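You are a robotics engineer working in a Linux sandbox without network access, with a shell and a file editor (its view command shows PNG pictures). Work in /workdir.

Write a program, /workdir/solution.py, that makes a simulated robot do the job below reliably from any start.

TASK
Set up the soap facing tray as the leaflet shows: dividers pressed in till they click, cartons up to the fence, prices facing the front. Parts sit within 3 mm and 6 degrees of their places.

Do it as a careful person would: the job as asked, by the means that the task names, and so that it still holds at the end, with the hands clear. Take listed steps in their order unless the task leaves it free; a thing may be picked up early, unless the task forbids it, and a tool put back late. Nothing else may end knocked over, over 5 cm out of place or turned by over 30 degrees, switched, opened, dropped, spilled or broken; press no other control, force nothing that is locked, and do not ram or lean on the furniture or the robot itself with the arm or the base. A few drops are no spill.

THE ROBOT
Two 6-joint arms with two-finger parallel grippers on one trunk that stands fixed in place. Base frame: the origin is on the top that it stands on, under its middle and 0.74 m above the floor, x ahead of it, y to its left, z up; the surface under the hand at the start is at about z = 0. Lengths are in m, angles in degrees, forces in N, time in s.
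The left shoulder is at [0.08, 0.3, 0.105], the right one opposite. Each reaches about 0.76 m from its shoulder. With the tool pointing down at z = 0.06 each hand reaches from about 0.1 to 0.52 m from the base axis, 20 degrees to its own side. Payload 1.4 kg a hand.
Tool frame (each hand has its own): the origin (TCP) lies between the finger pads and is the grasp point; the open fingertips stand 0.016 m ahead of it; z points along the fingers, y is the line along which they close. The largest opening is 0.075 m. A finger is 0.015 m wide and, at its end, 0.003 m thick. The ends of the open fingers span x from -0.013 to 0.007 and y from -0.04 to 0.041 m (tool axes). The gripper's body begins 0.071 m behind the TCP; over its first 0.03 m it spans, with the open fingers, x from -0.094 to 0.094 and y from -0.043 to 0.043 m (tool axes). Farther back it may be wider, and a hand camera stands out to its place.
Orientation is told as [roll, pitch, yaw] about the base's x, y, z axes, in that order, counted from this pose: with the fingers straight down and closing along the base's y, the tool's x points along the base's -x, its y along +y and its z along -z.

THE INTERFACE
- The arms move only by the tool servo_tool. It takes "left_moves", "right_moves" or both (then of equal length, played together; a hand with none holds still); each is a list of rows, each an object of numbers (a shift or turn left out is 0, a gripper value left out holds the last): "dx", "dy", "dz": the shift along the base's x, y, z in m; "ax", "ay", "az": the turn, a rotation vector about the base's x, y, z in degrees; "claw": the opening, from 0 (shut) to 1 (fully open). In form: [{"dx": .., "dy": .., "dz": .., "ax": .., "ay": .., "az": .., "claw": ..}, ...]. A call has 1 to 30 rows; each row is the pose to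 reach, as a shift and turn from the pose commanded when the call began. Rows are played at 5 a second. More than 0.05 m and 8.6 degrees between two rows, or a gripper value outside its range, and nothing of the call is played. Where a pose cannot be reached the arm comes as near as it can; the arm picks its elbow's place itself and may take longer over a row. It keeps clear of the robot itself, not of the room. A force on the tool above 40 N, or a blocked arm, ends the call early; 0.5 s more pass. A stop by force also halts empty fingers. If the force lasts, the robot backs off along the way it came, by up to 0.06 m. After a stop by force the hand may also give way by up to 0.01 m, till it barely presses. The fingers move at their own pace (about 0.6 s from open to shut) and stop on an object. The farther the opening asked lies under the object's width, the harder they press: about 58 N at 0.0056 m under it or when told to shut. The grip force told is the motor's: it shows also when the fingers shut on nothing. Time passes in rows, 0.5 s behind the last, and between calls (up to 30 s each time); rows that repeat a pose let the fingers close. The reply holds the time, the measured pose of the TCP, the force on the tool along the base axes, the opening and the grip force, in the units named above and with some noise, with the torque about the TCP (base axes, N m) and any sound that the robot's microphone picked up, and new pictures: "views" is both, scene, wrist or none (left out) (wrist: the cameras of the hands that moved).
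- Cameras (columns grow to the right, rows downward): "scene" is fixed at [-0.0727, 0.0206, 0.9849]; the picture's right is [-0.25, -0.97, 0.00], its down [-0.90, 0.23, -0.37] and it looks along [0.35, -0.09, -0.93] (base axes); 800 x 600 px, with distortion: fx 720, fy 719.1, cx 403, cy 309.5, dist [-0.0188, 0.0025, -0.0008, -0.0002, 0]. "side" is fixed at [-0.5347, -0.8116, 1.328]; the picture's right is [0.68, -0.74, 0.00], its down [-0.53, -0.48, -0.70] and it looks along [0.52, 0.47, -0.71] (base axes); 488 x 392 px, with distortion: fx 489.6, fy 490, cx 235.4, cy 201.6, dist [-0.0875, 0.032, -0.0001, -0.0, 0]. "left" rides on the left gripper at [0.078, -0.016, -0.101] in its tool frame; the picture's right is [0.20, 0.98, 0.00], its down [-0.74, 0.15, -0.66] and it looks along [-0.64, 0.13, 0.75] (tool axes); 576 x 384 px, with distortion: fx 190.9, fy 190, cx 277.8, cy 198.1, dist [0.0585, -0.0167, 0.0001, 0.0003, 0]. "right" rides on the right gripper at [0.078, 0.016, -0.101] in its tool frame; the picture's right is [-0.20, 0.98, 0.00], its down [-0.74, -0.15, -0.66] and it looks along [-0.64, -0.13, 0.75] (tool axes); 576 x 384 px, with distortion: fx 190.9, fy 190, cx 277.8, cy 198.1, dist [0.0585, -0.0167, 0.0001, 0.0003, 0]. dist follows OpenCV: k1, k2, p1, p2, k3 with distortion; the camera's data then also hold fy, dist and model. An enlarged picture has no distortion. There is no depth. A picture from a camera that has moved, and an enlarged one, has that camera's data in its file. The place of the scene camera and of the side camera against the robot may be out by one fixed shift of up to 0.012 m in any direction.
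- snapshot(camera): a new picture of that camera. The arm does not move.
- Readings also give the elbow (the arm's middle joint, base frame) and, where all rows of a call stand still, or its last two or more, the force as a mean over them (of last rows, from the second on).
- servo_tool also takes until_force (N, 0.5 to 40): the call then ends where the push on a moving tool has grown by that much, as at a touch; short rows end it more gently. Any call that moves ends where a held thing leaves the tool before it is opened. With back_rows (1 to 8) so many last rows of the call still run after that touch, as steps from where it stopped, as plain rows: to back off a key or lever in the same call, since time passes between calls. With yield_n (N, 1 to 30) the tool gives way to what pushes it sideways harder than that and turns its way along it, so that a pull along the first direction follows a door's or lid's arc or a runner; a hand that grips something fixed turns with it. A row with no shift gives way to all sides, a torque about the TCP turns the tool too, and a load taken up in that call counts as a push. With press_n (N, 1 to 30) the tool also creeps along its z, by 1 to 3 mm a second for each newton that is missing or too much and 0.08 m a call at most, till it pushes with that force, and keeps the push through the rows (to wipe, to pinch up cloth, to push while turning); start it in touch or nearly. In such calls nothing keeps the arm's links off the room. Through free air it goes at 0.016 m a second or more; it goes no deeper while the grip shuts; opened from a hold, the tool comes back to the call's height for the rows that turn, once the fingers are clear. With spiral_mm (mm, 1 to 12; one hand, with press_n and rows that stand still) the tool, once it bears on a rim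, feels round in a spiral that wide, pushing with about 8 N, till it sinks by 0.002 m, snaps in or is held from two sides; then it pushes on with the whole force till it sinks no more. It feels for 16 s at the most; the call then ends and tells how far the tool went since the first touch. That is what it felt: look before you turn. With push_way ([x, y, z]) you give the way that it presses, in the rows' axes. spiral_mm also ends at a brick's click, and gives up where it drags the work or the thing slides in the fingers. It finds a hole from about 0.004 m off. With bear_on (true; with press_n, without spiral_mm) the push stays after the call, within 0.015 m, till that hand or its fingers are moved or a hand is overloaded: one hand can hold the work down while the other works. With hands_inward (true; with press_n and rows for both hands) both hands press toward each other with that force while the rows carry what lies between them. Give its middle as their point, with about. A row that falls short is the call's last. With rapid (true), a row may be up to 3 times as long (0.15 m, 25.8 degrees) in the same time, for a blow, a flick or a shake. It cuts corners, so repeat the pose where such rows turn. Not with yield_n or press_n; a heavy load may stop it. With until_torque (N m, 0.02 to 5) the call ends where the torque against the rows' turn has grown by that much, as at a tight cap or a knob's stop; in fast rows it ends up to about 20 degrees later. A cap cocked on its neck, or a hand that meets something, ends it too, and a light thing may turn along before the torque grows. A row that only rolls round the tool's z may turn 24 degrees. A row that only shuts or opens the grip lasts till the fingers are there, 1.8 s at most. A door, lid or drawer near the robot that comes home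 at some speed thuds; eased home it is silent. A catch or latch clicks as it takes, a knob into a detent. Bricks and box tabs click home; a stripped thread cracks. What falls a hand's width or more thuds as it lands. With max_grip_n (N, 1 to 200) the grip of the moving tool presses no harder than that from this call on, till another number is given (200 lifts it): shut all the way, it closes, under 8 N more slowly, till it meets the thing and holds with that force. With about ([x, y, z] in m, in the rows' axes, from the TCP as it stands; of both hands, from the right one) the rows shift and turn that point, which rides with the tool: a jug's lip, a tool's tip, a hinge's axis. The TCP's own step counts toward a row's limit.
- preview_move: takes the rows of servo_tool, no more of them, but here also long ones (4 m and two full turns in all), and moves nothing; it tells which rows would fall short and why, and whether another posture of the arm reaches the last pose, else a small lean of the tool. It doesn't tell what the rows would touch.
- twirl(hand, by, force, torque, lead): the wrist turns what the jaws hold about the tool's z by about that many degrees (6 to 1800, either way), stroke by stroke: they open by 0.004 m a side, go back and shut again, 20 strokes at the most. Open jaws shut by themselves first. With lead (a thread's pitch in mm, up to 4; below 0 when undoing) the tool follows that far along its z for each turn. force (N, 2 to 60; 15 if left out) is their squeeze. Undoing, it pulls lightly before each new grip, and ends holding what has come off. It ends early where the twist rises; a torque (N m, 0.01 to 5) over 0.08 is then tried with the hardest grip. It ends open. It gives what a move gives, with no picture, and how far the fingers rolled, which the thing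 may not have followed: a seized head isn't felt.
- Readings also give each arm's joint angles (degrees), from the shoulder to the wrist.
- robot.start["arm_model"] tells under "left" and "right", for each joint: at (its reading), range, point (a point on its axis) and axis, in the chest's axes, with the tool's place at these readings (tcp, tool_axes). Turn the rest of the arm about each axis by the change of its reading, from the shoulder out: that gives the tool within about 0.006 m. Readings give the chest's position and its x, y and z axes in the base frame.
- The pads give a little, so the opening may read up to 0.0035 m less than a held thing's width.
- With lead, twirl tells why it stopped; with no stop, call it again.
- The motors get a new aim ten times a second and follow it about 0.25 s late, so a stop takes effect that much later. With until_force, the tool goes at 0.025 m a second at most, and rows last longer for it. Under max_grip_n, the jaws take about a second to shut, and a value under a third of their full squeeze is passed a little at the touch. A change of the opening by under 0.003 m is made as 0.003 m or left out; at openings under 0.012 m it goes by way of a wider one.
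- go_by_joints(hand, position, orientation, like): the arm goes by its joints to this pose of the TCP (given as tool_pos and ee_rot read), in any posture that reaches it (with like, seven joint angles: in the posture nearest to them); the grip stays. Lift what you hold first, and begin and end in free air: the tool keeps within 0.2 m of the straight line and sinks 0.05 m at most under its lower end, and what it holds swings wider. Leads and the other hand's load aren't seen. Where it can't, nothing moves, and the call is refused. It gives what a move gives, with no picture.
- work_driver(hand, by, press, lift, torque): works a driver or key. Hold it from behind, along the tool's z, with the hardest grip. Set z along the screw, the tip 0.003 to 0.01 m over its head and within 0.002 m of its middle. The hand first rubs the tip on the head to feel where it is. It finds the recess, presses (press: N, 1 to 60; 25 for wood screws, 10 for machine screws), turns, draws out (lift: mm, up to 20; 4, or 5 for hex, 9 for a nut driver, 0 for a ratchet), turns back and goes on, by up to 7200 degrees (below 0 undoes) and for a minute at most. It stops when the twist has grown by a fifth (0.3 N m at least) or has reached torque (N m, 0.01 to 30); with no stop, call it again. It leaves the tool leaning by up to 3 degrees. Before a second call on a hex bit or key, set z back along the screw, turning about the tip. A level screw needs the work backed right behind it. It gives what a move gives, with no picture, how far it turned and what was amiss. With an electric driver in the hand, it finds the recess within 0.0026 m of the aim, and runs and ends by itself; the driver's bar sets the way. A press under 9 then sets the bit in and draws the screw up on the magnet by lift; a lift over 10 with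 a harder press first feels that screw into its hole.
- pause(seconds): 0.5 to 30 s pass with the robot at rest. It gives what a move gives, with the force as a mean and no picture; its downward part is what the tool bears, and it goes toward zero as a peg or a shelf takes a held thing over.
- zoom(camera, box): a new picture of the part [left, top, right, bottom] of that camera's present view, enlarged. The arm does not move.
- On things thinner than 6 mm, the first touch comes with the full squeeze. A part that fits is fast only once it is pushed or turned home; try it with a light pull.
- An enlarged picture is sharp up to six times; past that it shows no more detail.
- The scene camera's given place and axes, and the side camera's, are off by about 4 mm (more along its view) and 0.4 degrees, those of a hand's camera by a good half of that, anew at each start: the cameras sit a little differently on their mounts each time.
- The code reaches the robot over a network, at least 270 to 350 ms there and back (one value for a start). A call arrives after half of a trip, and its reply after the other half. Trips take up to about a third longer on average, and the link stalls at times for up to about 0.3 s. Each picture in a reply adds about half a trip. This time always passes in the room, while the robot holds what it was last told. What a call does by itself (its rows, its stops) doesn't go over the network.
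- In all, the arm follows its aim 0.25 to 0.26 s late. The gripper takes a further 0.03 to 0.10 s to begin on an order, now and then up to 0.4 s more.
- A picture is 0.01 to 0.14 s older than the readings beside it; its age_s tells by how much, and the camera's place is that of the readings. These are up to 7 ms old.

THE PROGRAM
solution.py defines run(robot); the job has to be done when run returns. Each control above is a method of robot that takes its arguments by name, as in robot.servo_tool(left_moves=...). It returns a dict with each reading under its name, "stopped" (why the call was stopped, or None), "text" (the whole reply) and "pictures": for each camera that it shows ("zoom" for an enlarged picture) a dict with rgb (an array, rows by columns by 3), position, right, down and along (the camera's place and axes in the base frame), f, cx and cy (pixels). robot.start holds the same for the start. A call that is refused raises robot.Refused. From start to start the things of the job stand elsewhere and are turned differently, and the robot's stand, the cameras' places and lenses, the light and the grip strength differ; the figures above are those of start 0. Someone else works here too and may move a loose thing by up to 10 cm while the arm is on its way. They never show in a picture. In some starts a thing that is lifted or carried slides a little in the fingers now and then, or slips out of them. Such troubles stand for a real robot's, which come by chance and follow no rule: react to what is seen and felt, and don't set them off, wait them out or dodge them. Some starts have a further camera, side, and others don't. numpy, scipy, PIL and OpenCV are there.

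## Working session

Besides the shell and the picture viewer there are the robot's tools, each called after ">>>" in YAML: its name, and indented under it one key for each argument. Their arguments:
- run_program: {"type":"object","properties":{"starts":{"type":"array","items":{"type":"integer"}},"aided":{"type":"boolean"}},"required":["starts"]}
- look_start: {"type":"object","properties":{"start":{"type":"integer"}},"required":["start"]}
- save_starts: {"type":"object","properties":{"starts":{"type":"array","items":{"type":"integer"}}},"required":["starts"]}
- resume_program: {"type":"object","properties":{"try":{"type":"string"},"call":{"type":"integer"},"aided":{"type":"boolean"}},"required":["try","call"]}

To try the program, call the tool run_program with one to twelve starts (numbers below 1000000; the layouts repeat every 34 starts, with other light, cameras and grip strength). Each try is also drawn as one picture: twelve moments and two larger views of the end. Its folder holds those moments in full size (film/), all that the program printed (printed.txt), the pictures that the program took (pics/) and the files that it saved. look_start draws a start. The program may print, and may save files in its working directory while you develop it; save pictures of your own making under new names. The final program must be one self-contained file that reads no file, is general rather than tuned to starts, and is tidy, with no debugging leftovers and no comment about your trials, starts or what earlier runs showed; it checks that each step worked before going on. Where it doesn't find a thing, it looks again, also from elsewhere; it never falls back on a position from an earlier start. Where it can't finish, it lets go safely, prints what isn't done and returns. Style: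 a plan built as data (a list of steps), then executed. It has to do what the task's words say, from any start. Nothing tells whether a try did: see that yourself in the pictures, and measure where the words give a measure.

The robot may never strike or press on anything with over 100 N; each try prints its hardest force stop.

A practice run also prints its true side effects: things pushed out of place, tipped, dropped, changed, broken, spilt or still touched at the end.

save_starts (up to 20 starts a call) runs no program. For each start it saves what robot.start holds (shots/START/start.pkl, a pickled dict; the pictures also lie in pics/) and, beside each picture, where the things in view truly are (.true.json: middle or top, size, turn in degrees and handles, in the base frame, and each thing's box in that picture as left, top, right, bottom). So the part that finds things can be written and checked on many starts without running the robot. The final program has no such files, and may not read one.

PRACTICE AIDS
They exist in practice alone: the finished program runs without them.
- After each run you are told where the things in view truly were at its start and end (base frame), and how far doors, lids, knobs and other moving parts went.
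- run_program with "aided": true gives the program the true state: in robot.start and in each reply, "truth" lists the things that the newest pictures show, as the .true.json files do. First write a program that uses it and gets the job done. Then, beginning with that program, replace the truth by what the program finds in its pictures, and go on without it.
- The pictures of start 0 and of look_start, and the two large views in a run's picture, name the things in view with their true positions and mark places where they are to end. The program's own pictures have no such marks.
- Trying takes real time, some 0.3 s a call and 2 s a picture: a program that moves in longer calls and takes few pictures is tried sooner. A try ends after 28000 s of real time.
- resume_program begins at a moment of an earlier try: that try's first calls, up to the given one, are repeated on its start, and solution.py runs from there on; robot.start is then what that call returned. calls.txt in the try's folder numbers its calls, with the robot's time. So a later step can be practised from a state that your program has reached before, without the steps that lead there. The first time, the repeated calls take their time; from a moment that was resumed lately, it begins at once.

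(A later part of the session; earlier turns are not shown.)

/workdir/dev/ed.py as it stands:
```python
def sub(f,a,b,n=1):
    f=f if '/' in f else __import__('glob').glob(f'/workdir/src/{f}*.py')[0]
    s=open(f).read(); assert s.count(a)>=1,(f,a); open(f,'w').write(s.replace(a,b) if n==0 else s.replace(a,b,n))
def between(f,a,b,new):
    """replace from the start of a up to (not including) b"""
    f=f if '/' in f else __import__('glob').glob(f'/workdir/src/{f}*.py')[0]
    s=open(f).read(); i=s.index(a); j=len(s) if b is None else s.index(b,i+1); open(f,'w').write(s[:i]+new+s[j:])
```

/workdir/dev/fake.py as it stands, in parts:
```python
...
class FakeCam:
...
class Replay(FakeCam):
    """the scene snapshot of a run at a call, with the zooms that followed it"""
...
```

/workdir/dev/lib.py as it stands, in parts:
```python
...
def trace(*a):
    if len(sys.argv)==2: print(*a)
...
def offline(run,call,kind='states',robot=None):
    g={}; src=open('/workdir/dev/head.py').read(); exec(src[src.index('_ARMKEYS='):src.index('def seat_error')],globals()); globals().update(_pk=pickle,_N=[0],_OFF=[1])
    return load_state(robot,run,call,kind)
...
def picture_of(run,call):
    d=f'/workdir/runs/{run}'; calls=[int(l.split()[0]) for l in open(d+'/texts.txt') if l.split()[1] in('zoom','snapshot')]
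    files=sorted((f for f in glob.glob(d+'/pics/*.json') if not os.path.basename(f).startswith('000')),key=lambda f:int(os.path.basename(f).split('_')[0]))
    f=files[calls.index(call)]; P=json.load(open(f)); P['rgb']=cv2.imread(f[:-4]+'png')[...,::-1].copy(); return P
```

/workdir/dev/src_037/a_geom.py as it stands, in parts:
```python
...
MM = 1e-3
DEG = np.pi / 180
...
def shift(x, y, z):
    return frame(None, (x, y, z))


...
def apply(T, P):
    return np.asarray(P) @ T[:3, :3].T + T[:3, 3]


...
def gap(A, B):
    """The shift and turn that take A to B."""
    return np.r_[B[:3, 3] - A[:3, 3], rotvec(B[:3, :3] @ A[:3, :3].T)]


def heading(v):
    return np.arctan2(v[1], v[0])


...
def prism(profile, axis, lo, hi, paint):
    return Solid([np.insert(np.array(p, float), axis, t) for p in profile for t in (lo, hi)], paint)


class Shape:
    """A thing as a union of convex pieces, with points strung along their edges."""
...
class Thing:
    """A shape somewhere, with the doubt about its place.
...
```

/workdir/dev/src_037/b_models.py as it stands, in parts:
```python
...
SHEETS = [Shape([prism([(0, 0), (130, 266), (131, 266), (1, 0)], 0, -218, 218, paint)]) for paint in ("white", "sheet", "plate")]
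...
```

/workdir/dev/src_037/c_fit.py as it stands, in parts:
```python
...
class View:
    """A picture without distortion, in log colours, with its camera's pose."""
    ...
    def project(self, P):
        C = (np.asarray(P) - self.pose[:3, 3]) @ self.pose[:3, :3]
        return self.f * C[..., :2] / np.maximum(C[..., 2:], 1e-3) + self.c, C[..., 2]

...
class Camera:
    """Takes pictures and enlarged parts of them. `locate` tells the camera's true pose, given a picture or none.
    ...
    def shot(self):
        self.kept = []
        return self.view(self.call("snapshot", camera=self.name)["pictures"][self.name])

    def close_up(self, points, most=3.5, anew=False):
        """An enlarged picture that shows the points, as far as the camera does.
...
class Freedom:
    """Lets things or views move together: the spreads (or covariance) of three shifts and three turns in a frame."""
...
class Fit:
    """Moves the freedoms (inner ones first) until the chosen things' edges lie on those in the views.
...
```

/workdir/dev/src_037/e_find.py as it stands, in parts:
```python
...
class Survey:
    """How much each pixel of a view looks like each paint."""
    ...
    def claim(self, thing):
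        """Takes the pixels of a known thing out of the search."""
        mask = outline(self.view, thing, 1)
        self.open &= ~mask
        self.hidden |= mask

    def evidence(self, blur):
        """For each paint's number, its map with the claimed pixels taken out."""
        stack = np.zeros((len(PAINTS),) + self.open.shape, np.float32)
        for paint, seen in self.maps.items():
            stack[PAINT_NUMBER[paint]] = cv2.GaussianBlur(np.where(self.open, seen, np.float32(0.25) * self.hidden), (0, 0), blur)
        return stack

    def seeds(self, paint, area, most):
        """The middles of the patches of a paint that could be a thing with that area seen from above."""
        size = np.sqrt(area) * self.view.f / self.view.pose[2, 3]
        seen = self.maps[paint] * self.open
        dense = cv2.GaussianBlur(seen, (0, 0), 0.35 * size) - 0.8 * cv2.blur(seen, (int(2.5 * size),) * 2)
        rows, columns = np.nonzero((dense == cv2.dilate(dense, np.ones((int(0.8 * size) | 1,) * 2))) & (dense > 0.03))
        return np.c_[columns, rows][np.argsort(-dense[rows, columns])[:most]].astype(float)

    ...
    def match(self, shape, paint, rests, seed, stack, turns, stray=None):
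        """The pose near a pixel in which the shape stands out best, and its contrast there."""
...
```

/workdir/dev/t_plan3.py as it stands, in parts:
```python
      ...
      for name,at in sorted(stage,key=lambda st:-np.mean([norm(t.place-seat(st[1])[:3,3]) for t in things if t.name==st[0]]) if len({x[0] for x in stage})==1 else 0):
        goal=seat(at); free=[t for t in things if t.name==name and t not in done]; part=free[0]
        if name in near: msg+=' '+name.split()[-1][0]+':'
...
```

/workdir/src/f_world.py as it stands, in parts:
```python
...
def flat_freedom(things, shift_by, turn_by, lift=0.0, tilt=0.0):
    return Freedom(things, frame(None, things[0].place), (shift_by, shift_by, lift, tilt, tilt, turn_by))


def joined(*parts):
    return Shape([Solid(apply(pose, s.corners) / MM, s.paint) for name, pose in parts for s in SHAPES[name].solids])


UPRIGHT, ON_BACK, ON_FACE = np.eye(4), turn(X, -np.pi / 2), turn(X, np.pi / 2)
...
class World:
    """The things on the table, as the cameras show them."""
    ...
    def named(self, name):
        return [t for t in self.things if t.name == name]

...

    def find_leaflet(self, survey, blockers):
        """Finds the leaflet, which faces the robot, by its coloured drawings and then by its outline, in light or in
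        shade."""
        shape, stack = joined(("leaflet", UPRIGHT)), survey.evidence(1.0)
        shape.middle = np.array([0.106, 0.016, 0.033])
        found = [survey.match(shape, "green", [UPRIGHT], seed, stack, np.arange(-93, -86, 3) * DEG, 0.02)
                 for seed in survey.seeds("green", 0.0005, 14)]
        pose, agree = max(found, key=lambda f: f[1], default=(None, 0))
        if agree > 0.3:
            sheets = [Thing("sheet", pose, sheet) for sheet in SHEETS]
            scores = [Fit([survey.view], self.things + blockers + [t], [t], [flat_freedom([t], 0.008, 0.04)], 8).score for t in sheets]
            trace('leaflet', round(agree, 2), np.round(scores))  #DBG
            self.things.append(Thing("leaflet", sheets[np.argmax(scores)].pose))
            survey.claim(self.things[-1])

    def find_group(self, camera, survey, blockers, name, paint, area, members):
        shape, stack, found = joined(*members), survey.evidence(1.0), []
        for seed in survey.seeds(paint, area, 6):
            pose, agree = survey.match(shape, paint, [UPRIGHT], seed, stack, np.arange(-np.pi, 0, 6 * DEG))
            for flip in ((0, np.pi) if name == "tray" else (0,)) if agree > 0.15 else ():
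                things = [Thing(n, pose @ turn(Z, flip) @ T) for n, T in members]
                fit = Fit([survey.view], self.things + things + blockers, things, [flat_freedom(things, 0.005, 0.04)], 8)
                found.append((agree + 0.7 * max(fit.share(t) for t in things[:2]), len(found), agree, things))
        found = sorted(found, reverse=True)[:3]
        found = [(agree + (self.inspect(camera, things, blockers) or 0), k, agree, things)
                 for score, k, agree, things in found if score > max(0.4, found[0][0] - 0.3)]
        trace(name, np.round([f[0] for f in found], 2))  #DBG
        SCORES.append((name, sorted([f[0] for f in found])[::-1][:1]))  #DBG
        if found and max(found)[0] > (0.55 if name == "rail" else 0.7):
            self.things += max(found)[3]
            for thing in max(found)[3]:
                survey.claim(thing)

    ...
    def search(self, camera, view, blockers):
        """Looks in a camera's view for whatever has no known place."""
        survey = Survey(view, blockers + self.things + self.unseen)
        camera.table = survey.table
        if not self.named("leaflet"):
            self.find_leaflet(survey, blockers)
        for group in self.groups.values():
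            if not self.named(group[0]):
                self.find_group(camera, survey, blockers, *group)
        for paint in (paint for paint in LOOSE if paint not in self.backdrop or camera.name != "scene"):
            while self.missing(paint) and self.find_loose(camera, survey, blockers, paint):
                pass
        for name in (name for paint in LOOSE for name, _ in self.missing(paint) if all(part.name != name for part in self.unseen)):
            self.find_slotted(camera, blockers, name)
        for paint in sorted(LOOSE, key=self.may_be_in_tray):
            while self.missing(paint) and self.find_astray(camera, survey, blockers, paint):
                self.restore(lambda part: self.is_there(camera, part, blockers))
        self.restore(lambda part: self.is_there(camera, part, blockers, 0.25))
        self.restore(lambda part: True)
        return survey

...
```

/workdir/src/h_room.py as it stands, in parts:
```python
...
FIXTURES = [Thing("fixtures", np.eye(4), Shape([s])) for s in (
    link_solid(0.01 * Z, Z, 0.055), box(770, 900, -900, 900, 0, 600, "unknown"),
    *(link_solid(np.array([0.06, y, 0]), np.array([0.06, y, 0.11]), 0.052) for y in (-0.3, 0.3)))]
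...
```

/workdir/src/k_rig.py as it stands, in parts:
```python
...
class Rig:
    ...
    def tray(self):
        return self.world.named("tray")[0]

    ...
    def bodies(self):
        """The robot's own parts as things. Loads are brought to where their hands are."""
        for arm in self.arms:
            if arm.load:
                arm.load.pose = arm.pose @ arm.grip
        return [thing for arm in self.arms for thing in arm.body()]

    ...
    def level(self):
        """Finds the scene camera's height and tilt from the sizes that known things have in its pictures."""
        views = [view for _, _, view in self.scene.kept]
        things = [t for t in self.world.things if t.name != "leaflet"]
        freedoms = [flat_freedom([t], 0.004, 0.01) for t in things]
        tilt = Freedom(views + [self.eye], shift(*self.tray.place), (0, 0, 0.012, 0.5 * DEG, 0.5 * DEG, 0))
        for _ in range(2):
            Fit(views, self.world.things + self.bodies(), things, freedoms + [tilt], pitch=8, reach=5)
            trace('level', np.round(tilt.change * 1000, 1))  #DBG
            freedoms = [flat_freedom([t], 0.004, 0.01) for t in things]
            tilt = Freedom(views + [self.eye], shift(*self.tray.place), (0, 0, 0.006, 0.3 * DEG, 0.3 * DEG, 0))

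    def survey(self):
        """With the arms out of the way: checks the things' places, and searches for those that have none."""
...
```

```bash
cd /workdir/dev; sed -i 's/free=\[t for t in things if t.name==name and t not in done\]; part=free\[0\]/free=[t for t in things if t.name==name and t not in done] or [Thing(name,goal)]; part=free[0]/' t_plan3.py; export OMP_NUM_THREADS=1; SEED=1 timeout 500 python t_plan3.py $(seq 22 33) 2>&1 | grep -v -i "warn\|ret \|return"; SEED=2 timeout 400 python t_plan3.py $(seq 0 33) 2>&1 | grep -E '!|FAIL|EAGER'
```

```text
22 4s  s:L s:L s:L f:L c:L c:R>L
23 2s  s:L s:L s:L f:L
24 2s  s:Lw s:L s:L f:L
25 4s  s:L s:L s:Lw>L f:R c:R c:R
26 3s  s:L s:L s:Lw f:L c:R c:R
27 3s  s:L s:L s:L3.1w>L f:L c:R c:R
28 3s  f:L c:L c:R c:R>L c:R
29 4s  s:L s:L s:Lw f:L c:L c:R>L
30 5s  s:L s:L s:L f:L c:L c:(carton)R5.5>R3.5>L
31 2s  s:L s:L s:L f:R c:R c:R
32 3s  s:L s:L s:L f:L t:LR
33 4s  s:L s:L s:Lww f:L c:L c:R>L
```

```bash
cd /workdir/dev; cat fake.py | head -70; ls ../runs | tr '\n' ' ' | cut -c1-2500; ls ../runs/037_start195/pics | head; sed -n '/def match/,/^    def /p' ../src/e_find.py
```

```text
"""Offline stand-in for the scene camera, from the saved tiles."""
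from lib import *
def dec(p): return {**p,'rgb':cv2.imdecode(p['rgb'],1)}
class FakeCam:
    def __init__(s,n):
        D=s.D=pickle.load(open(f'/workdir/parked/{n}.pkl','rb')); s.scene=dec(D['scene']); s.zooms=0
        s.start={**D['start'],'pictures':{c:dec(p) for c,p in D['start']['pictures'].items()}}
        v=View(s.scene); s.k=k=3.2; s.big=cv2.resize(v.rgb,None,fx=k,fy=k,interpolation=cv2.INTER_CUBIC); s.f=v.f*k; s.c=(v.c+.5)*k-.5
        for p in D['tiles']:
            t=View(dec(p)); r=s.f/t.f; M=np.array([[r,0,s.c[0]-r*t.c[0]],[0,r,s.c[1]-r*t.c[1]]])
            w=cv2.warpAffine(t.rgb,M,s.big.shape[1::-1],flags=cv2.INTER_CUBIC); m=np.zeros(t.rgb.shape[:2],np.uint8); m[20:-20,20:-20]=1
            m=cv2.warpAffine(m,M,s.big.shape[1::-1],flags=cv2.INTER_NEAREST)>0; s.big[m]=w[m]
    def snapshot(s,camera): return {'pictures':{'scene':s.scene},'stopped':None}
    def zoom(s,camera,box):
        s.zooms+=1; l,t,r,b=box; z=800/(r-l); p={k:v for k,v in s.scene.items() if k not in('dist','fy')}
        p['f']=s.scene['f']*z; p['cx']=(s.scene['cx']+.5-l)*z-.5; p['cy']=(s.scene['cy']+.5-t)*z-.5; q=p['f']/s.f
        p['rgb']=cv2.warpAffine(s.big,np.array([[q,0,p['cx']-q*s.c[0]],[0,q,p['cy']-q*s.c[1]]]),(800,int((b-t)*z)),flags=cv2.INTER_CUBIC)
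        return {'pictures':{'zoom':p},'stopped':None}
class Replay(FakeCam):
    """the scene snapshot of a run at a call, with the zooms that followed it"""
    class Refused(Exception): pass
    def __init__(s,run,call):
        L={int(l.split()[0]):l for l in open(f'/workdir/runs/{run}/texts.txt')}
        call=min(k for k in L if k>=call and 'snapshot' in L[k][:20]); s.scene=picture_of(run,call); s.zooms=0
        v=View(s.scene); s.k=k=3.5; s.big=cv2.resize(v.rgb,None,fx=k,fy=k,interpolation=cv2.INTER_CUBIC); s.f=v.f*k; s.c=(v.c+.5)*k-.5
        while ' zoom ' in L.get(call+1,'') and 'scene' in L[call+1][:60]:
            call+=1; t=View(picture_of(run,call)); r=s.f/t.f; M=np.array([[r,0,s.c[0]-r*t.c[0]],[0,r,s.c[1]-r*t.c[1]]])
            w=cv2.warpAffine(t.rgb,M,s.big.shape[1::-1],flags=cv2.INTER_CUBIC); m=np.zeros(t.rgb.shape[:2],np.uint8); m[10:-10,10:-10]=1
            m=cv2.warpAffine(m,M,s.big.shape[1::-1],flags=cv2.INTER_NEAREST)>0; s.big[m]=w[m]
    def snapshot(s,camera): return {**FakeCam.snapshot(s,camera),'text':''}
    def zoom(s,camera,box): return {**FakeCam.zoom(s,camera,box),'text':''}
003_start0 004_start0 005_start10 005_start11 005_start4 005_start7 006_start0 007_start4 008_start3 009_start3 010_start0 010_start1 010_start2 011_start10 011_start13 011_start15 011_start25 011_start3 011_start33 011_start4 011_start5 011_start6 011_start7 011_start8 012_start0 013_start0 013_start10 013_start2 013_start8 014_start0 014_start8 015_start0 015_start8 016_start7 016_start8 017_start1 017_start3 018_start5 018_start7 019_start7 020_start0 021_start1 021_start2 022_start2 022_start9 023_start3 023_start4 024_start13 024_start21 025_start13 025_start24 026_start30 026_start6 027_start41 027_start45 027_start53 027_start61 028_start44 028_start46 028_start48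 028_start49 028_start50 028_start51 028_start52 028_start54 029_start35 029_start46 029_start50 029_start56 029_start57 029_start59 029_start60 029_start62 029_start63 029_start65 029_start66 029_start67 030_start35 030_start46 030_start50 030_start56 030_start57 030_start59 030_start60 030_start62 030_start63 030_start65 030_start66 030_start67 031_start57 031_start67 031_start68 031_start70 031_start71 031_start72 031_start73 031_start74 031_start76 031_start77 032_start109 032_start112 032_start113 032_start115 032_start116 032_start117 032_start119 032_start120 032_start121 032_start122 032_start123 032_start126 033_start120 033_start136 033_start137 033_start138 033_start139 033_start140 033_start141 033_start142 033_start143 033_start144 033_start145 033_start148 034_start152 034_start158 034_start159 034_start161 034_start162 034_start163 034_start164 034_start165 034_start166 034_start167 034_start168 034_start169 035_start177 035_start180 035_start181 035_start183 035_start184 035_start185 035_start187 035_start188 035_start189 035_start190 035_start191 035_start194 036_start177 036_start188 037_start177 037_start195 037_start196 037_start197 037_start198 037_start199 037_start200 037_start207 037_start210 037_start211 037_start217 037_start222 
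000_left.json
000_left.png
000_right.json
000_right.png
000_scene.json
000_scene.png
000_side.json
000_side.png
002_zoom.json
002_zoom.png
    def match(self, shape, paint, rests, seed, stack, turns, stray=None):
        """The pose near a pixel in which the shape stands out best, and its contrast there."""
        view = self.view

        def best_of(seed, reach, poses):
            shifts = pixel_grid((-reach,) * 2, (reach + 0.1,) * 2, max(1.0, reach / 9)).round().astype(int)
            results = []
            for pose in poses:
                middle = apply(pose, shape.middle)
                values, area = self.contrast(shape, moved(pose, view.at_height(seed, middle[2]) - middle), paint, stack, shifts)
                spot = seed + shifts[values.argmax()]
                results.append((values.max() * area ** 0.25, values.max(), spot, moved(pose, view.at_height(spot, middle[2]) - middle)))
            return max(results, key=lambda r: r[0])

        reach = (stray or 0.3 * norm(shape.hi - shape.lo)) * view.f / view.pose[2, 3]
        _, value, spot, pose = best_of(seed, reach, [turn(Z, yaw) @ rest for rest in rests for yaw in turns])
        if value > 0.1:
            nudges = np.linspace(-0.6, 0.6, 7) * (turns[1] - turns[0])
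            _, value, spot, pose = best_of(spot, max(2, reach // 6), [turn(Z, a) @ pose for a in nudges])
        return pose, float(value)

    def unexplained(self, paint, things):
```

```bash
cd /workdir/dev; cat > t_leaf.py <<'EOF'
from fake import *
import glob
tiles=[]
for run in sys.argv[1:]:
    f=sorted(glob.glob(f'../runs/{run}/pics/*_scene.png'))[1]; call=int(f.split('/')[-1][:3])
    v=View(picture_of(run,call)); survey=Survey(v,[])
    shape, stack = joined(("leaflet", UPRIGHT)), survey.evidence(1.0); shape.middle = np.array([0.106, 0.016, 0.033])
    found = [survey.match(shape, "green", [UPRIGHT], seed, stack, np.arange(-93, -86, 3) * DEG, 0.02) for seed in survey.seeds("green", 0.0005, 14)]
    pose, agree = max(found, key=lambda f: f[1])
    sheets = [Thing("sheet", pose, sheet) for sheet in SHEETS]
    scores = [Fit([v], [t], [t], [flat_freedom([t], 0.008, 0.04)], 8).score for t in sheets]
    P=lambda p:np.round([p[0,3]*1000,p[1,3]*1000,heading(p[:3,0])/DEG],1)
    print(run,round(agree,2),P(pose),[ (round(s),P(t.pose).tolist()) for s,t in zip(scores,sheets)])
    im=cv2.resize(v.rgb[:330,:,::-1].copy(),None,fx=1,fy=1)
    for T,c in ((pose,(255,0,0)),(sheets[np.argmax(scores)].pose,(0,0,255))):
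        pts=np.array([(0,0,0),(0,130,266),(0,130,266),(0,0,0)])*MM; pts[:,0]=(-.218,-.218,.218,.218)
        uv=v.project(apply(T,pts))[0].astype(int); cv2.polylines(im,[uv],True,c,1)
    tiles.append(im)
cv2.imwrite('/tmp/v.png',np.vstack([np.hstack(tiles[k:k+2]) for k in range(0,len(tiles),2)]))
EOF
export OMP_NUM_THREADS=1; time python t_leaf.py 037_start195 037_start196 037_start198 037_start210 037_start211 037_start222
```

```text
037_start195 0.5 [560.   62.4 -92.4] [(202, [556.4, 67.3, -90.4]), (39, [570.1, 63.7, -90.0]), (150, [554.8, 76.2, -90.5])]
037_start196 0.28 [569.7  72.5 -91.8] [(217, [560.7, 73.1, -89.3]), (44, [575.8, 69.7, -89.4]), (150, [565.8, 81.0, -89.3])]
037_start198 0.47 [555.6 293.7 -87. ] [(148, [559.6, 297.3, -91.3]), (20, [558.6, 283.5, -91.4]), (70, [557.3, 294.2, -91.1])]
037_start210 0.54 [540.3 194.9 -85.8] [(221, [553.8, 197.4, -89.6]), (10, [558.8, 192.4, -86.2]), (37, [553.3, 204.8, -87.9])]
037_start211 0.79 [546.4 -43.8 -91.2] [(175, [548.0, -40.1, -91.2]), (33, [562.2, -39.9, -91.2]), (83, [547.6, -32.4, -89.5])]
037_start222 0.73 [586.6 105.3 -94.2] [(235, [576.6, 104.1, -90.0]), (24, [595.5, 102.8, -91.6]), (152, [573.8, 113.3, -90.0])]
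real	0m3.787s
user	0m3.543s
sys	0m0.174s
```

View /tmp/v.png

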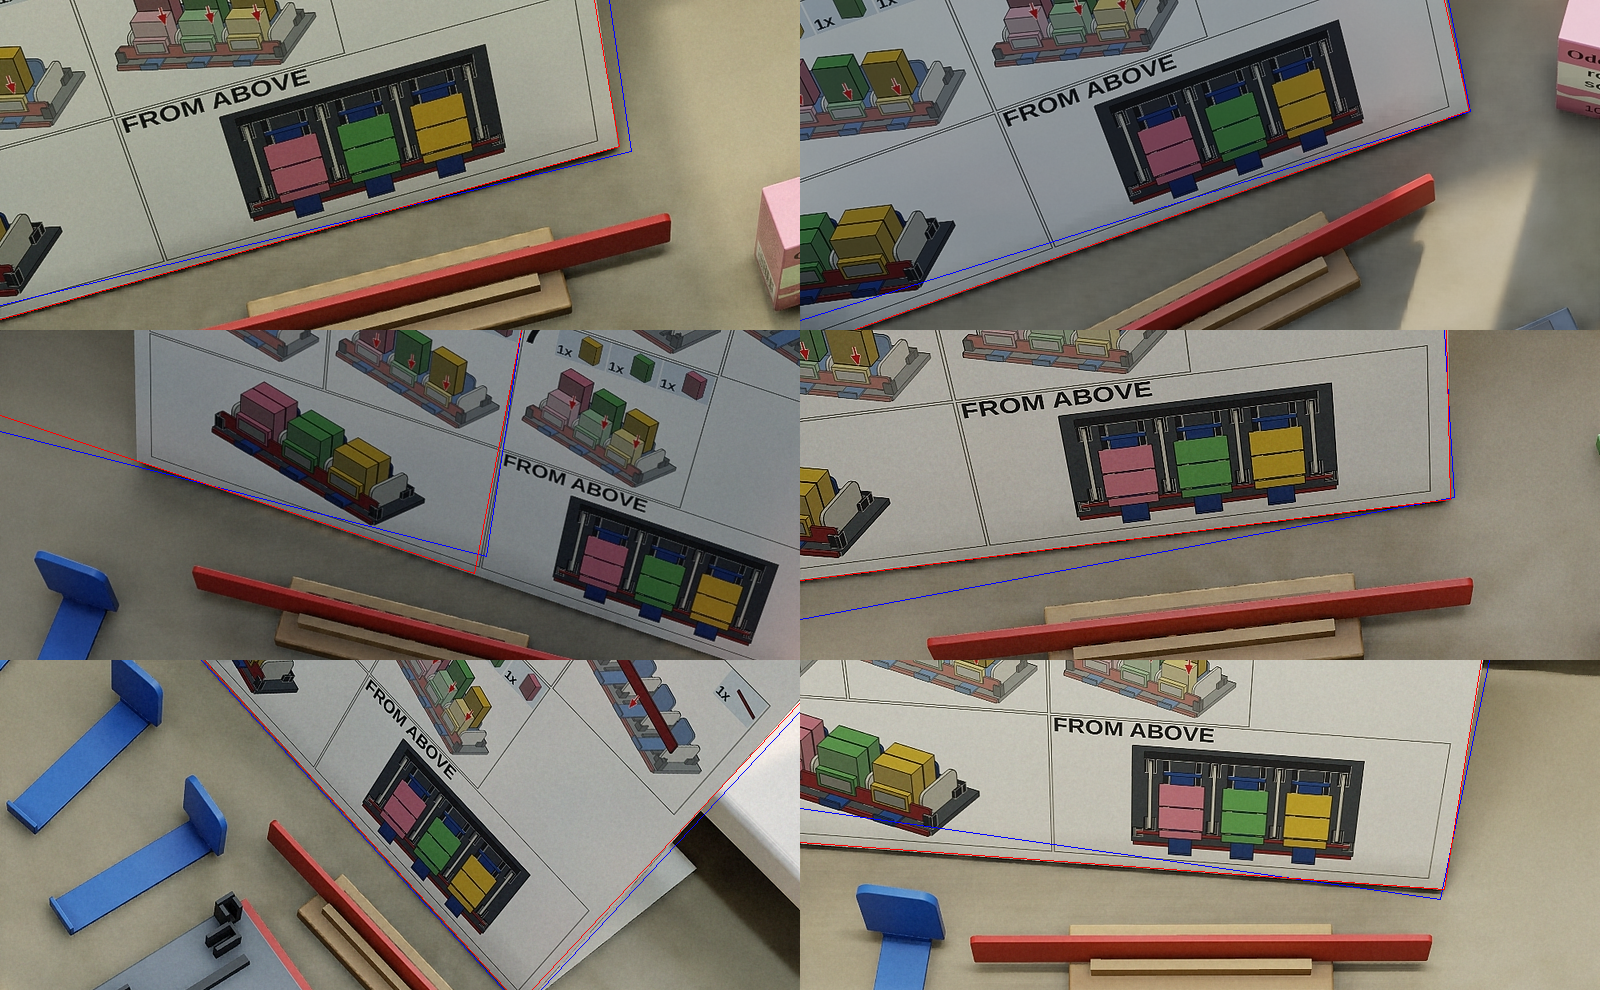

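```bash
cd /workdir/dev; cat > t_leaf.py <<'EOF'
from fake import *
import glob
tiles=[]
P=lambda p:np.round([p[0,3]*1000,p[1,3]*1000,heading(p[:3,0])/DEG],1).tolist()
for run in sys.argv[1:]:
    call=min(int(l.split()[0]) for l in open(f'../runs/{run}/calls.txt') if 'snapshot' in l)
    v=View(picture_of(run,call)); survey=Survey(v,[])
    shape, stack = joined(("leaflet", UPRIGHT)), survey.evidence(1.0); shape.middle = np.array([0.106, 0.016, 0.033])
    found = [survey.match(shape, "green", [UPRIGHT], seed, stack, np.arange(-93, -86, 3) * DEG, 0.02) for seed in survey.seeds("green", 0.0005, 14)]
    pose, agree = max(found, key=lambda f: f[1])
    sheets = [Thing("sheet", pose, sheet) for sheet in SHEETS]
    scores = [Fit([v], [t], [t], [flat_freedom([t], 0.008, 0.04)], 8).score for t in sheets]
    print(run,round(agree,2),P(pose),[ (round(s),P(t.pose)) for s,t in zip(scores,sheets)])
    im=cv2.resize(v.rgb[:330,:,::-1].copy(),None,fx=2,fy=2)
    for T,c in ((pose,(255,0,0)),(sheets[np.argmax(scores)].pose,(0,0,255))):
        pts=np.array([(0,0,0),(0,130,266),(0,130,266),(0,0,0)])*MM; pts[:,0]=(-.218,-.218,.218,.218)
        uv=(v.project(apply(T,pts))[0]*2+.5).astype(int); cv2.polylines(im,[uv],True,c,1)
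    tiles.append(im)
cv2.imwrite('/tmp/v.png',np.vstack(tiles[:2]))
EOF
export OMP_NUM_THREADS=1; time python t_leaf.py 037_start195 037_start196 037_start198 037_start210 037_start211 037_start222; python - <<'EOF'
import sys; sys.argv=['a','b','c']
from fake import *
R=Replay('037_start195',286); J=offline('037_start195',287,robot=R); L=J.world.named('leaflet')[0]; print(L.place,heading(L.pose[:3,0])/DEG)
EOF
```

```text
037_start195 0.88 [563.3, 67.2, -91.2] [(74, [573.4, 62.4, -90.1]), (7, [573.7, 63.3, -93.0]), (57, [549.6, 57.5, -90.4])]
037_start196 0.83 [563.6, 71.3, -89.4] [(64, [560.5, 70.0, -89.2]), (17, [558.7, 68.1, -89.0]), (51, [555.7, 67.4, -89.4])]
037_start198 0.83 [549.5, 83.9, -90.0] [(61, [551.4, 83.8, -92.0]), (13, [550.5, 79.8, -91.7]), (38, [546.9, 76.9, -91.7])]
037_start210 0.85 [550.5, 195.4, -88.2] [(69, [550.6, 197.6, -89.5]), (10, [559.8, 189.6, -86.7]), (45, [548.5, 179.5, -89.5])]
037_start211 0.86 [551.5, -41.8, -89.4] [(63, [545.6, -49.8, -91.3]), (7, [544.4, -45.4, -91.2]), (42, [560.1, -35.9, -91.5])]
037_start222 0.84 [583.9, 104.8, -91.8] [(73, [578.7, 102.7, -90.1]), (10, [574.2, 101.2, -89.9]), (15, [592.5, 97.0, -91.2])]
[ 0.57  0.06 -0.  ] -90.1183010964105
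real	0m3.312s
user	0m3.132s
sys	0m0.174s
```

View /tmp/v.png

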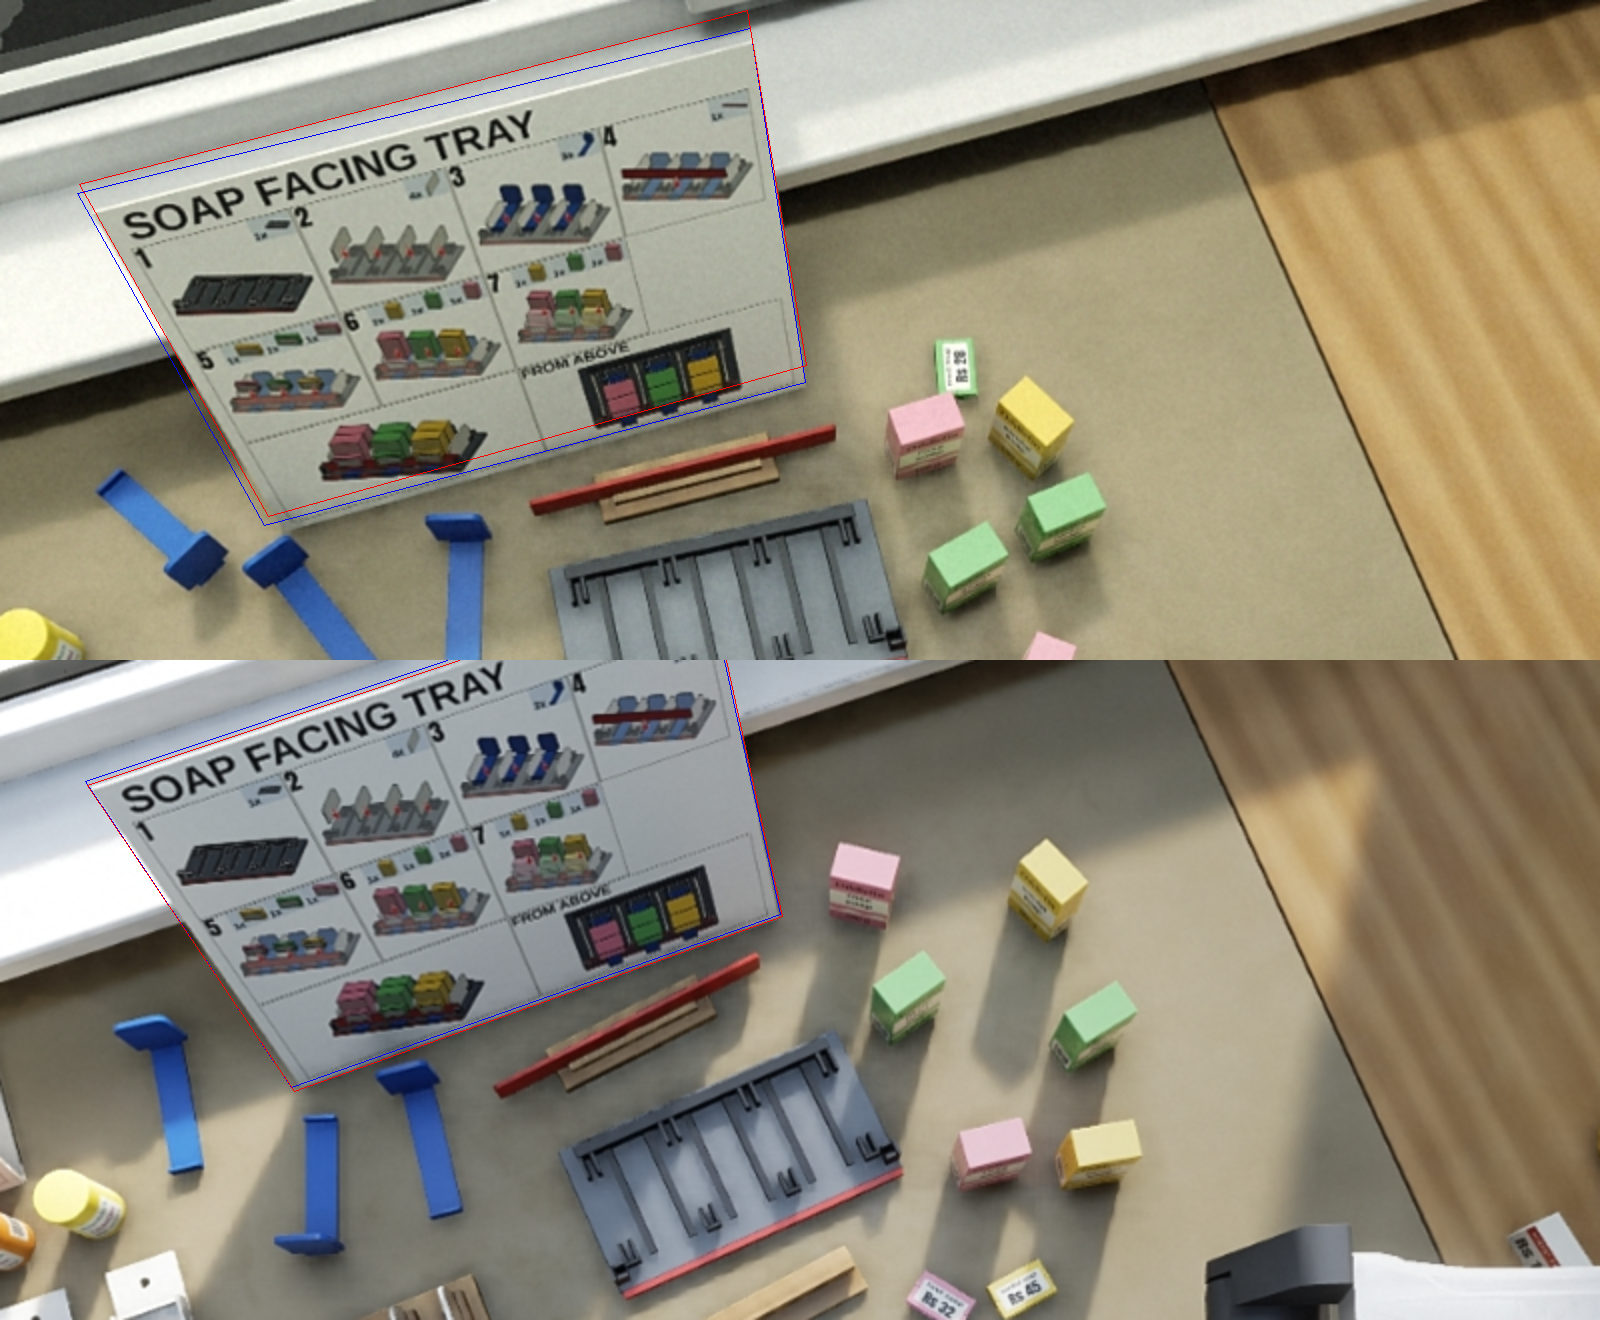

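```bash
cd /workdir/dev; sed -n '/def close_up/,/^def /p' ../src/c_fit.py | head -26; cat > e18c.py <<'EOF'
from ed import *
between('f_world','''    def find_leaflet(self''','''    def find_group(''','''    def find_leaflet(self, camera, survey, blockers):
        """Finds the leaflet, which faces the robot, by its coloured drawings."""
        shape, stack = joined(("leaflet", UPRIGHT)), survey.evidence(1.0)
        shape.middle = np.array([0.106, 0.016, 0.033])
        found = [survey.match(shape, "green", [UPRIGHT], seed, stack, np.arange(-93, -86, 3) * DEG, 0.02)
                 for seed in survey.seeds("green", 0.0005, 14)]
        pose, agree = max(found, key=lambda f: f[1], default=(None, 0))
        if agree > 0.3:
            self.things.append(Thing("leaflet", pose))
            self.fit_leaflet(camera, blockers)
            survey.claim(self.things[-1])

    def fit_leaflet(self, camera, blockers):
        """Fits the leaflet's outline, in light or in shade, to an enlarged picture of its foot."""
        for leaflet in self.named("leaflet"):
            view = camera.close_up(apply(leaflet.pose, np.array([-X, X]) * leaflet.shape.hi[0]))
            around = [t for t in self.things if t is not leaflet] + blockers
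            sheets = [Thing("sheet", leaflet.pose, sheet) for sheet in SHEETS]
            scores = [Fit([view], around + [t], [t], [flat_freedom([t], 0.006, 0.03)], 8).score for t in sheets]
            trace('leaflet', np.round(scores), np.round(gap(leaflet.pose, sheets[np.argmax(scores)].pose)[[0, 1, 5]] * 1000, 1))  #DBG
            leaflet.pose = sheets[np.argmax(scores)].pose

''')
sub('f_world','self.find_leaflet(survey, blockers)','self.find_leaflet(camera, survey, blockers)')
sub('k_rig','''            tilt = Freedom(views + [self.eye], shift(*self.tray.place), (0, 0, 0.006, 0.3 * DEG, 0.3 * DEG, 0))
''','''            tilt = Freedom(views + [self.eye], shift(*self.tray.place), (0, 0, 0.006, 0.3 * DEG, 0.3 * DEG, 0))
        self.world.fit_leaflet(self.scene, self.bodies())
''')
EOF
python e18c.py; cd ..; ./build.sh; cd dev; cat > t_leaf2.py <<'EOF'
from fake import *
P=lambda p:np.round([p[0,3]*1000,p[1,3]*1000,heading(p[:3,0])/DEG],1)
tiles=[]
for n in map(int,sys.argv[1:]):
    R=FakeCam(n); eye=Thing('eye',View(R.scene).given,FIXTURES[0].shape)
    cam=Camera(lambda name,**a:getattr(R,name)(**a),'scene',R.scene,lambda v:eye.pose); v=cam.shot(); survey=Survey(v,[]); W=World()
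    fit=W.fit_leaflet; first=[]
    W.fit_leaflet=lambda c,b:(first.append(W.things[-1].pose),fit(c,b))
    W.find_leaflet(cam,survey,[])
    if not W.things: print(n,'none'); continue
    L=W.things[0]; a=L.pose; fit(cam,[]); b=L.pose
    sheets = [Thing("sheet", first[0], sheet) for sheet in SHEETS]
    scores = [Fit([v], [t], [t], [flat_freedom([t], 0.008, 0.04)], 8).score for t in sheets]; old=sheets[np.argmax(scores)].pose
    print(n,P(a),'colour',P(first[0])-P(a),'again',P(b)-P(a),'old',P(old)-P(a))
    z=cam.kept[-1][2]; im=z.rgb[...,::-1].copy()
    for T,c in ((old,(255,0,0)),(b,(0,0,255))):
        pts=np.array([(0,0,0),(0,130,266),(0,130,266),(0,0,0)])*MM; pts[:,0]=(-.218,-.218,.218,.218)
        cv2.polylines(im,[(z.project(apply(T,pts))[0]+.5).astype(int)],True,c,1)
    cv2.imwrite(f'/tmp/leaf{n}.png',im)
EOF
export OMP_NUM_THREADS=1; time python t_leaf2.py $(seq 0 33)
```

```text
    def close_up(self, points, most=3.5, anew=False):
        """An enlarged picture that shows the points, as far as the camera does.

        Earlier ones serve until the next shot."""
        whole = self.whole
        whole.pose = self.locate(None)
        uv = whole.project(points)[0]
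        r2 = np.minimum((((uv - whole.c) / whole.f) ** 2).sum(1, keepdims=True), 3)
        uv = np.clip(whole.c + (uv - whole.c) * (1 + self.bend[0] * r2 + self.bend[1] * r2 ** 2), 0, whole.size - 1)
        lo, hi = uv.min(0), uv.max(0)
        size = np.rint(whole.size * np.clip(((hi - lo + 30) / whole.size).max(), 1 / most, 1))
        self.kept = [] if anew else self.kept
        for corner, span, view in self.kept:
            shows_all = (corner <= np.maximum(lo - 10, 0)) & (corner + span >= np.minimum(hi + 10, whole.size))
            if span[0] < 1.3 * size[0] and shows_all.all():
                view.pose = whole.pose
                return view
        corner = np.clip(np.rint((lo + hi - size) / 2), 0, whole.size - size)
        reply = self.call("zoom", camera=self.name, box=[int(v) for v in (*corner, *(corner + size))])
        self.kept.append((corner, size, self.view(reply["pictures"]["zoom"])))
        return self.kept[-1][2]


def cast(view, things, uv):
0 [549.8  99.3 -90. ] colour [10.3  4.2 -3.6] again [0.1 0.  0. ] old [0.4 0.2 0. ]
1 [549.5  82.  -90.7] colour [ 2.5 -3.2 -0.5] again [0. 0. 0.] old [ 1.3 -3.4 -0.1]
2 [560.2 197.9 -89.8] colour [ 4.3  1.5 -0.8] again [0. 0. 0.] old [-0.1 -0.8 -0.1]
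3 [560.2  84.6 -88.7] colour [ 5.8  0.3 -2.5] again [0. 0. 0.] old [ 1.1 -2.4  0.1]
4 [558.  139.  -91.6] colour [ 0.7 -1.5 -0.8] again [0. 0. 0.] old [ 0.2 -0.6  0. ]
5 [543.7 189.2 -88.3] colour [-3.6 -0.2  0.7] again [0. 0. 0.] old [-2.2 -6.6 -1.2]
6 [553.6 201.2 -89.8] colour [ 1.5  7.2 -1.4] again [0. 0. 0.] old [-0.1 -0.2 -0.1]
7 [553.7 -46.1 -91.6] colour [3.9 4.1 2.2] again [-0.1  0.   0. ] old [ 1.5 -0.7 -0.1]
8 [550.3 234.5 -90.8] colour [-0.1 -7.2 -0.4] again [0. 0. 0.] old [  1.5 -13.4  -0.1]Traceback (most recent call last):
  File "/workdir/dev/t_leaf2.py", line 5, in <module>
    R=FakeCam(n); eye=Thing('eye',View(R.scene).given,FIXTURES[0].shape)
  File "/workdir/dev/fake.py", line 6, in __init__
    D=s.D=pickle.load(open(f'/workdir/parked/{n}.pkl','rb')); s.scene=dec(D['scene']); s.zooms=0
                      ~~~~^^^^^^^^^^^^^^^^^^^^^^^^^^^^^^^^^
FileNotFoundError: [Errno 2] No such file or directory: '/workdir/parked/9.pkl'

real	0m13.170s
user	0m14.461s
sys	0m0.265s
```

```bash
cd /workdir/dev; export OMP_NUM_THREADS=1; L=$(ls ../parked | grep -E '^[0-9]+\.pkl' | sed 's/.pkl//' | sort -n | awk '$1>8'); time python t_leaf2.py $L; python -c "
import cv2,numpy as np,glob
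f=sorted(glob.glob('/tmp/leaf*.png'))[:12]
t=[cv2.resize(cv2.imread(x),(533,400)) for x in f]
print(f)
cv2.imwrite('/tmp/v.png',np.vstack([np.hstack(t[k:k+3]) for k in range(0,12,3)]))"
```

```text
10 [568.8 105.5 -90.1] colour [ 4.2  0.1 -2.9] again [0. 0. 0.] old [ 7.   1.2 -1.8]
13 [557.9   1.9 -89.3] colour [ 7.4  4.8 -0.7] again [ 0.  -0.1  0. ] old [ 0.8 -1.   0. ]
15 [556.8  79.3 -92.1] colour [ 1.9 -2.4  0.3] again [0. 0. 0.] old [-1.1  0.5 -0.2]
25 [558.8  75.6 -90.3] colour [1.1 2.2 2.1] again [0. 0. 0.] old [ 0.6 -3.   0. ]
33 [549.5 207.2 -91.8] colour [-2.  -7.3 -0.6] again [0. 0. 0.] old [-1.  -6.7  0. ]
['/tmp/leaf0.png', '/tmp/leaf1.png', '/tmp/leaf10.png', '/tmp/leaf13.png', '/tmp/leaf15.png', '/tmp/leaf2.png', '/tmp/leaf25.png', '/tmp/leaf3.png', '/tmp/leaf33.png', '/tmp/leaf4.png', '/tmp/leaf5.png', '/tmp/leaf6.png']
real	0m8.137s
user	0m8.742s
sys	0m0.295s
```

View /tmp/v.png

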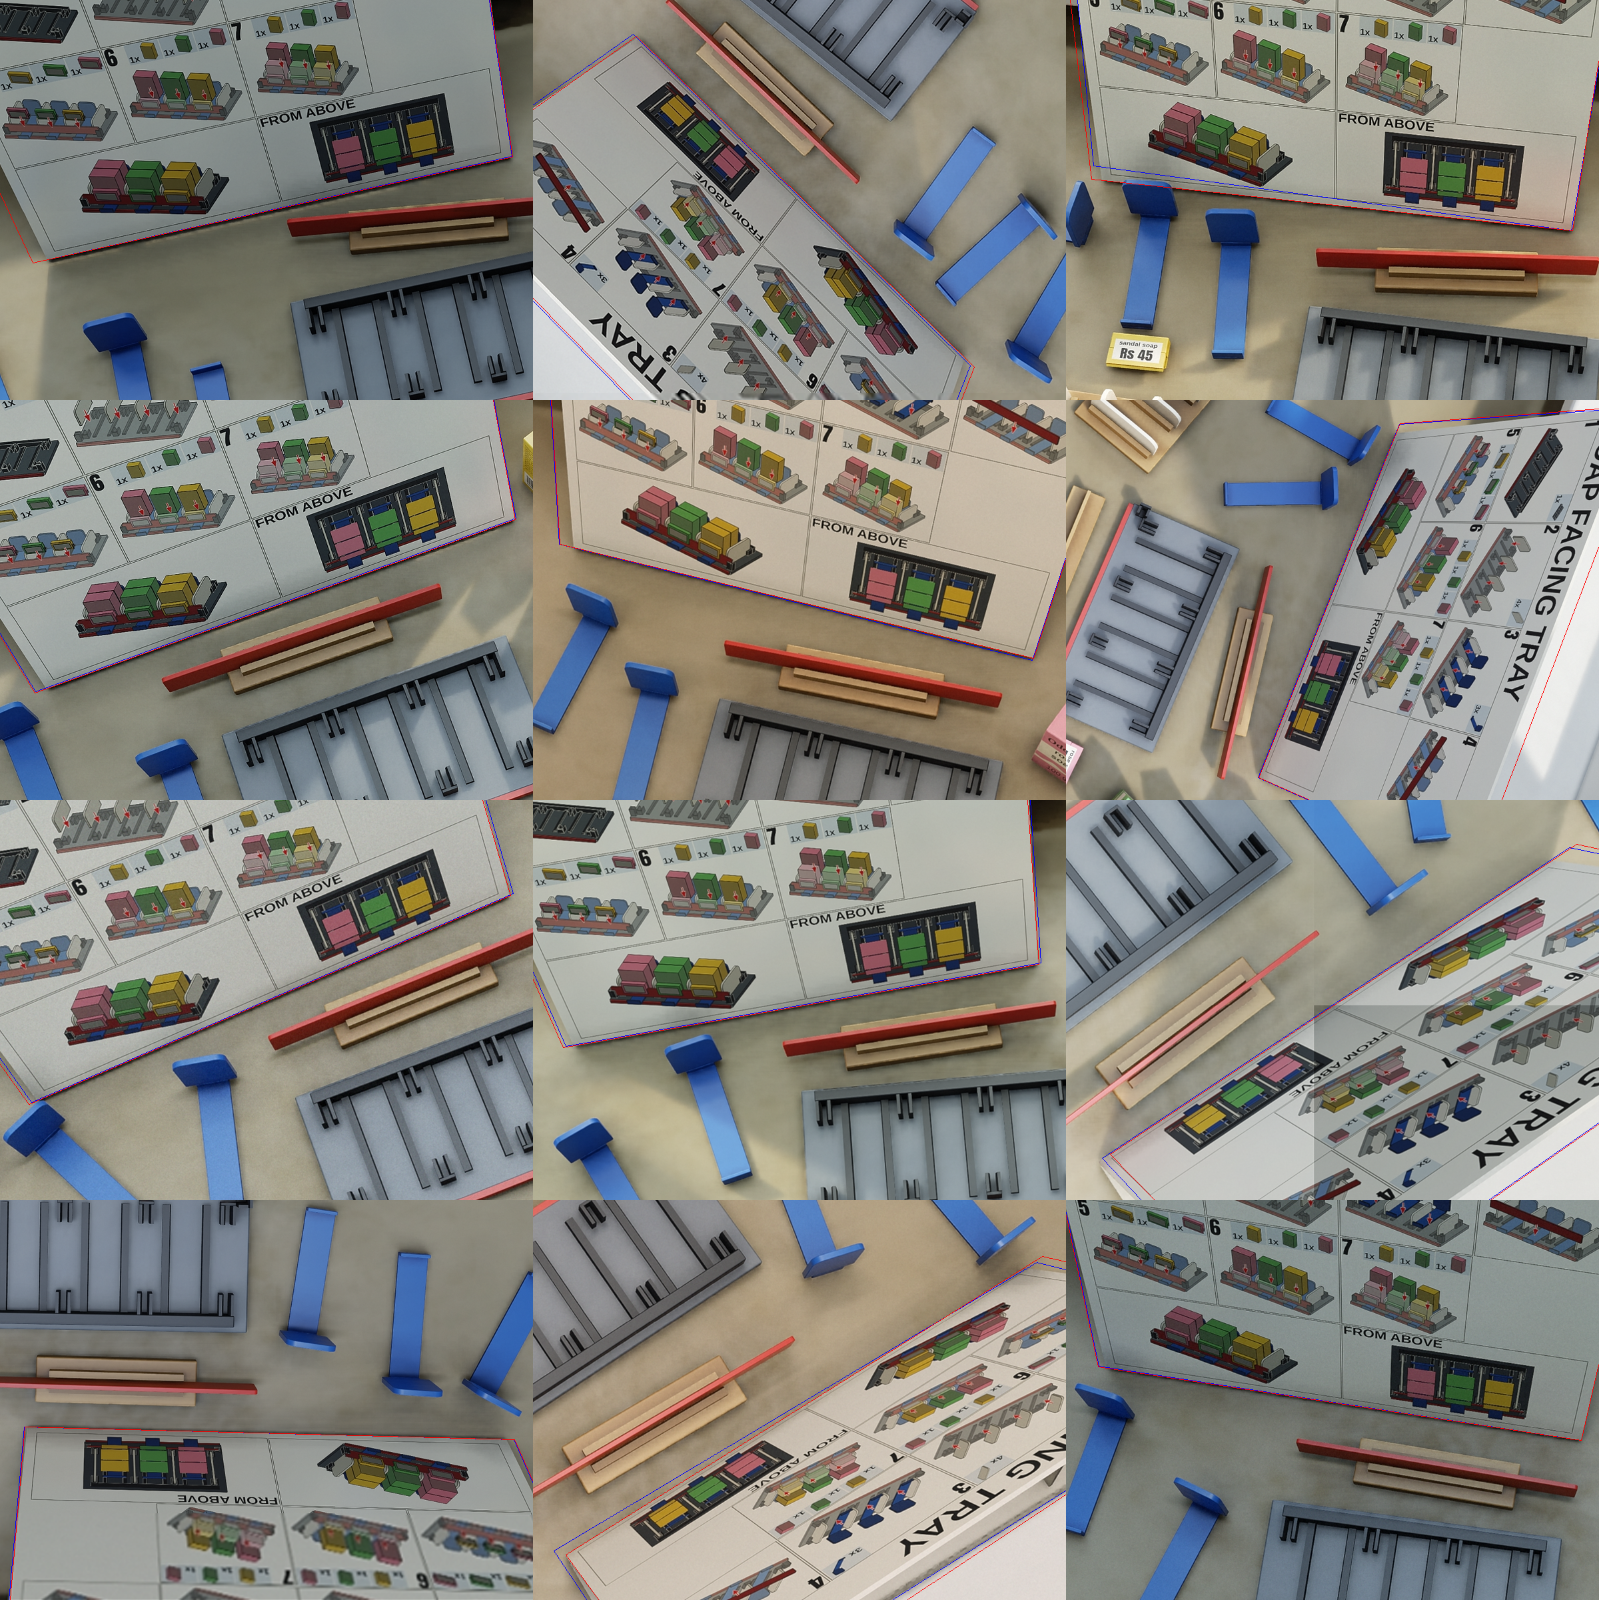

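```bash
cd /workdir/dev; export OMP_NUM_THREADS=1; cat > t_leaf3.py <<'EOF'
from fake import *
rows=[]
for n in (0,1,2,3,4,5,6,7,8,10,13,15,25,33):
    R=FakeCam(n); eye=Thing('eye',View(R.scene).given,FIXTURES[0].shape)
    cam=Camera(lambda name,**a:getattr(R,name)(**a),'scene',R.scene,lambda v:eye.pose); v=cam.shot(); survey=Survey(v,[]); W=World()
    W.find_leaflet(cam,survey,[]); L=W.things[0]; z=cam.kept[-1][2]; row=[]
    for w in (208,209.5,211,212.5,214,216,218):
        sheets=[Thing('sheet',L.pose,Shape([prism([(0, 0), (130, 266), (131, 266), (1, 0)], 0, -w, w, paint)])) for paint in ("white", "sheet", "plate")]
        row.append(max(Fit([z], [t], [t], [flat_freedom([t], 0.006, 0.03)], 8).score for t in sheets))
    print(n,np.round(row)); rows.append(row)
print(np.mean(rows,0))
EOF
python t_leaf3.py
```

```text
0 [257. 255. 256. 268. 257. 257. 257.]
1 [200. 199. 201. 212. 202. 203. 203.]
2 [169. 172. 176. 176. 177. 179. 168.]
3 [232. 257. 249. 249. 267. 251. 249.]
4 [216. 222. 223. 222. 218. 226. 225.]
5 [176. 176. 185. 181. 174. 179. 180.]
6 [210. 218. 232. 219. 217. 235. 219.]
7 [217. 237. 223. 221. 240. 225. 225.]
8 [246. 231. 232. 233. 233. 232. 233.]
10 [236. 260. 243. 240. 265. 243. 250.]
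13 [220. 260. 264. 186. 282. 266. 265.]
15 [253. 241. 224. 258. 215. 242. 242.]
25 [230. 249. 234. 236. 229. 236. 236.]
33 [169. 172. 173. 173. 173. 174. 174.]
[216.58 224.86 222.55 219.61 224.87 224.87 223.35]
```

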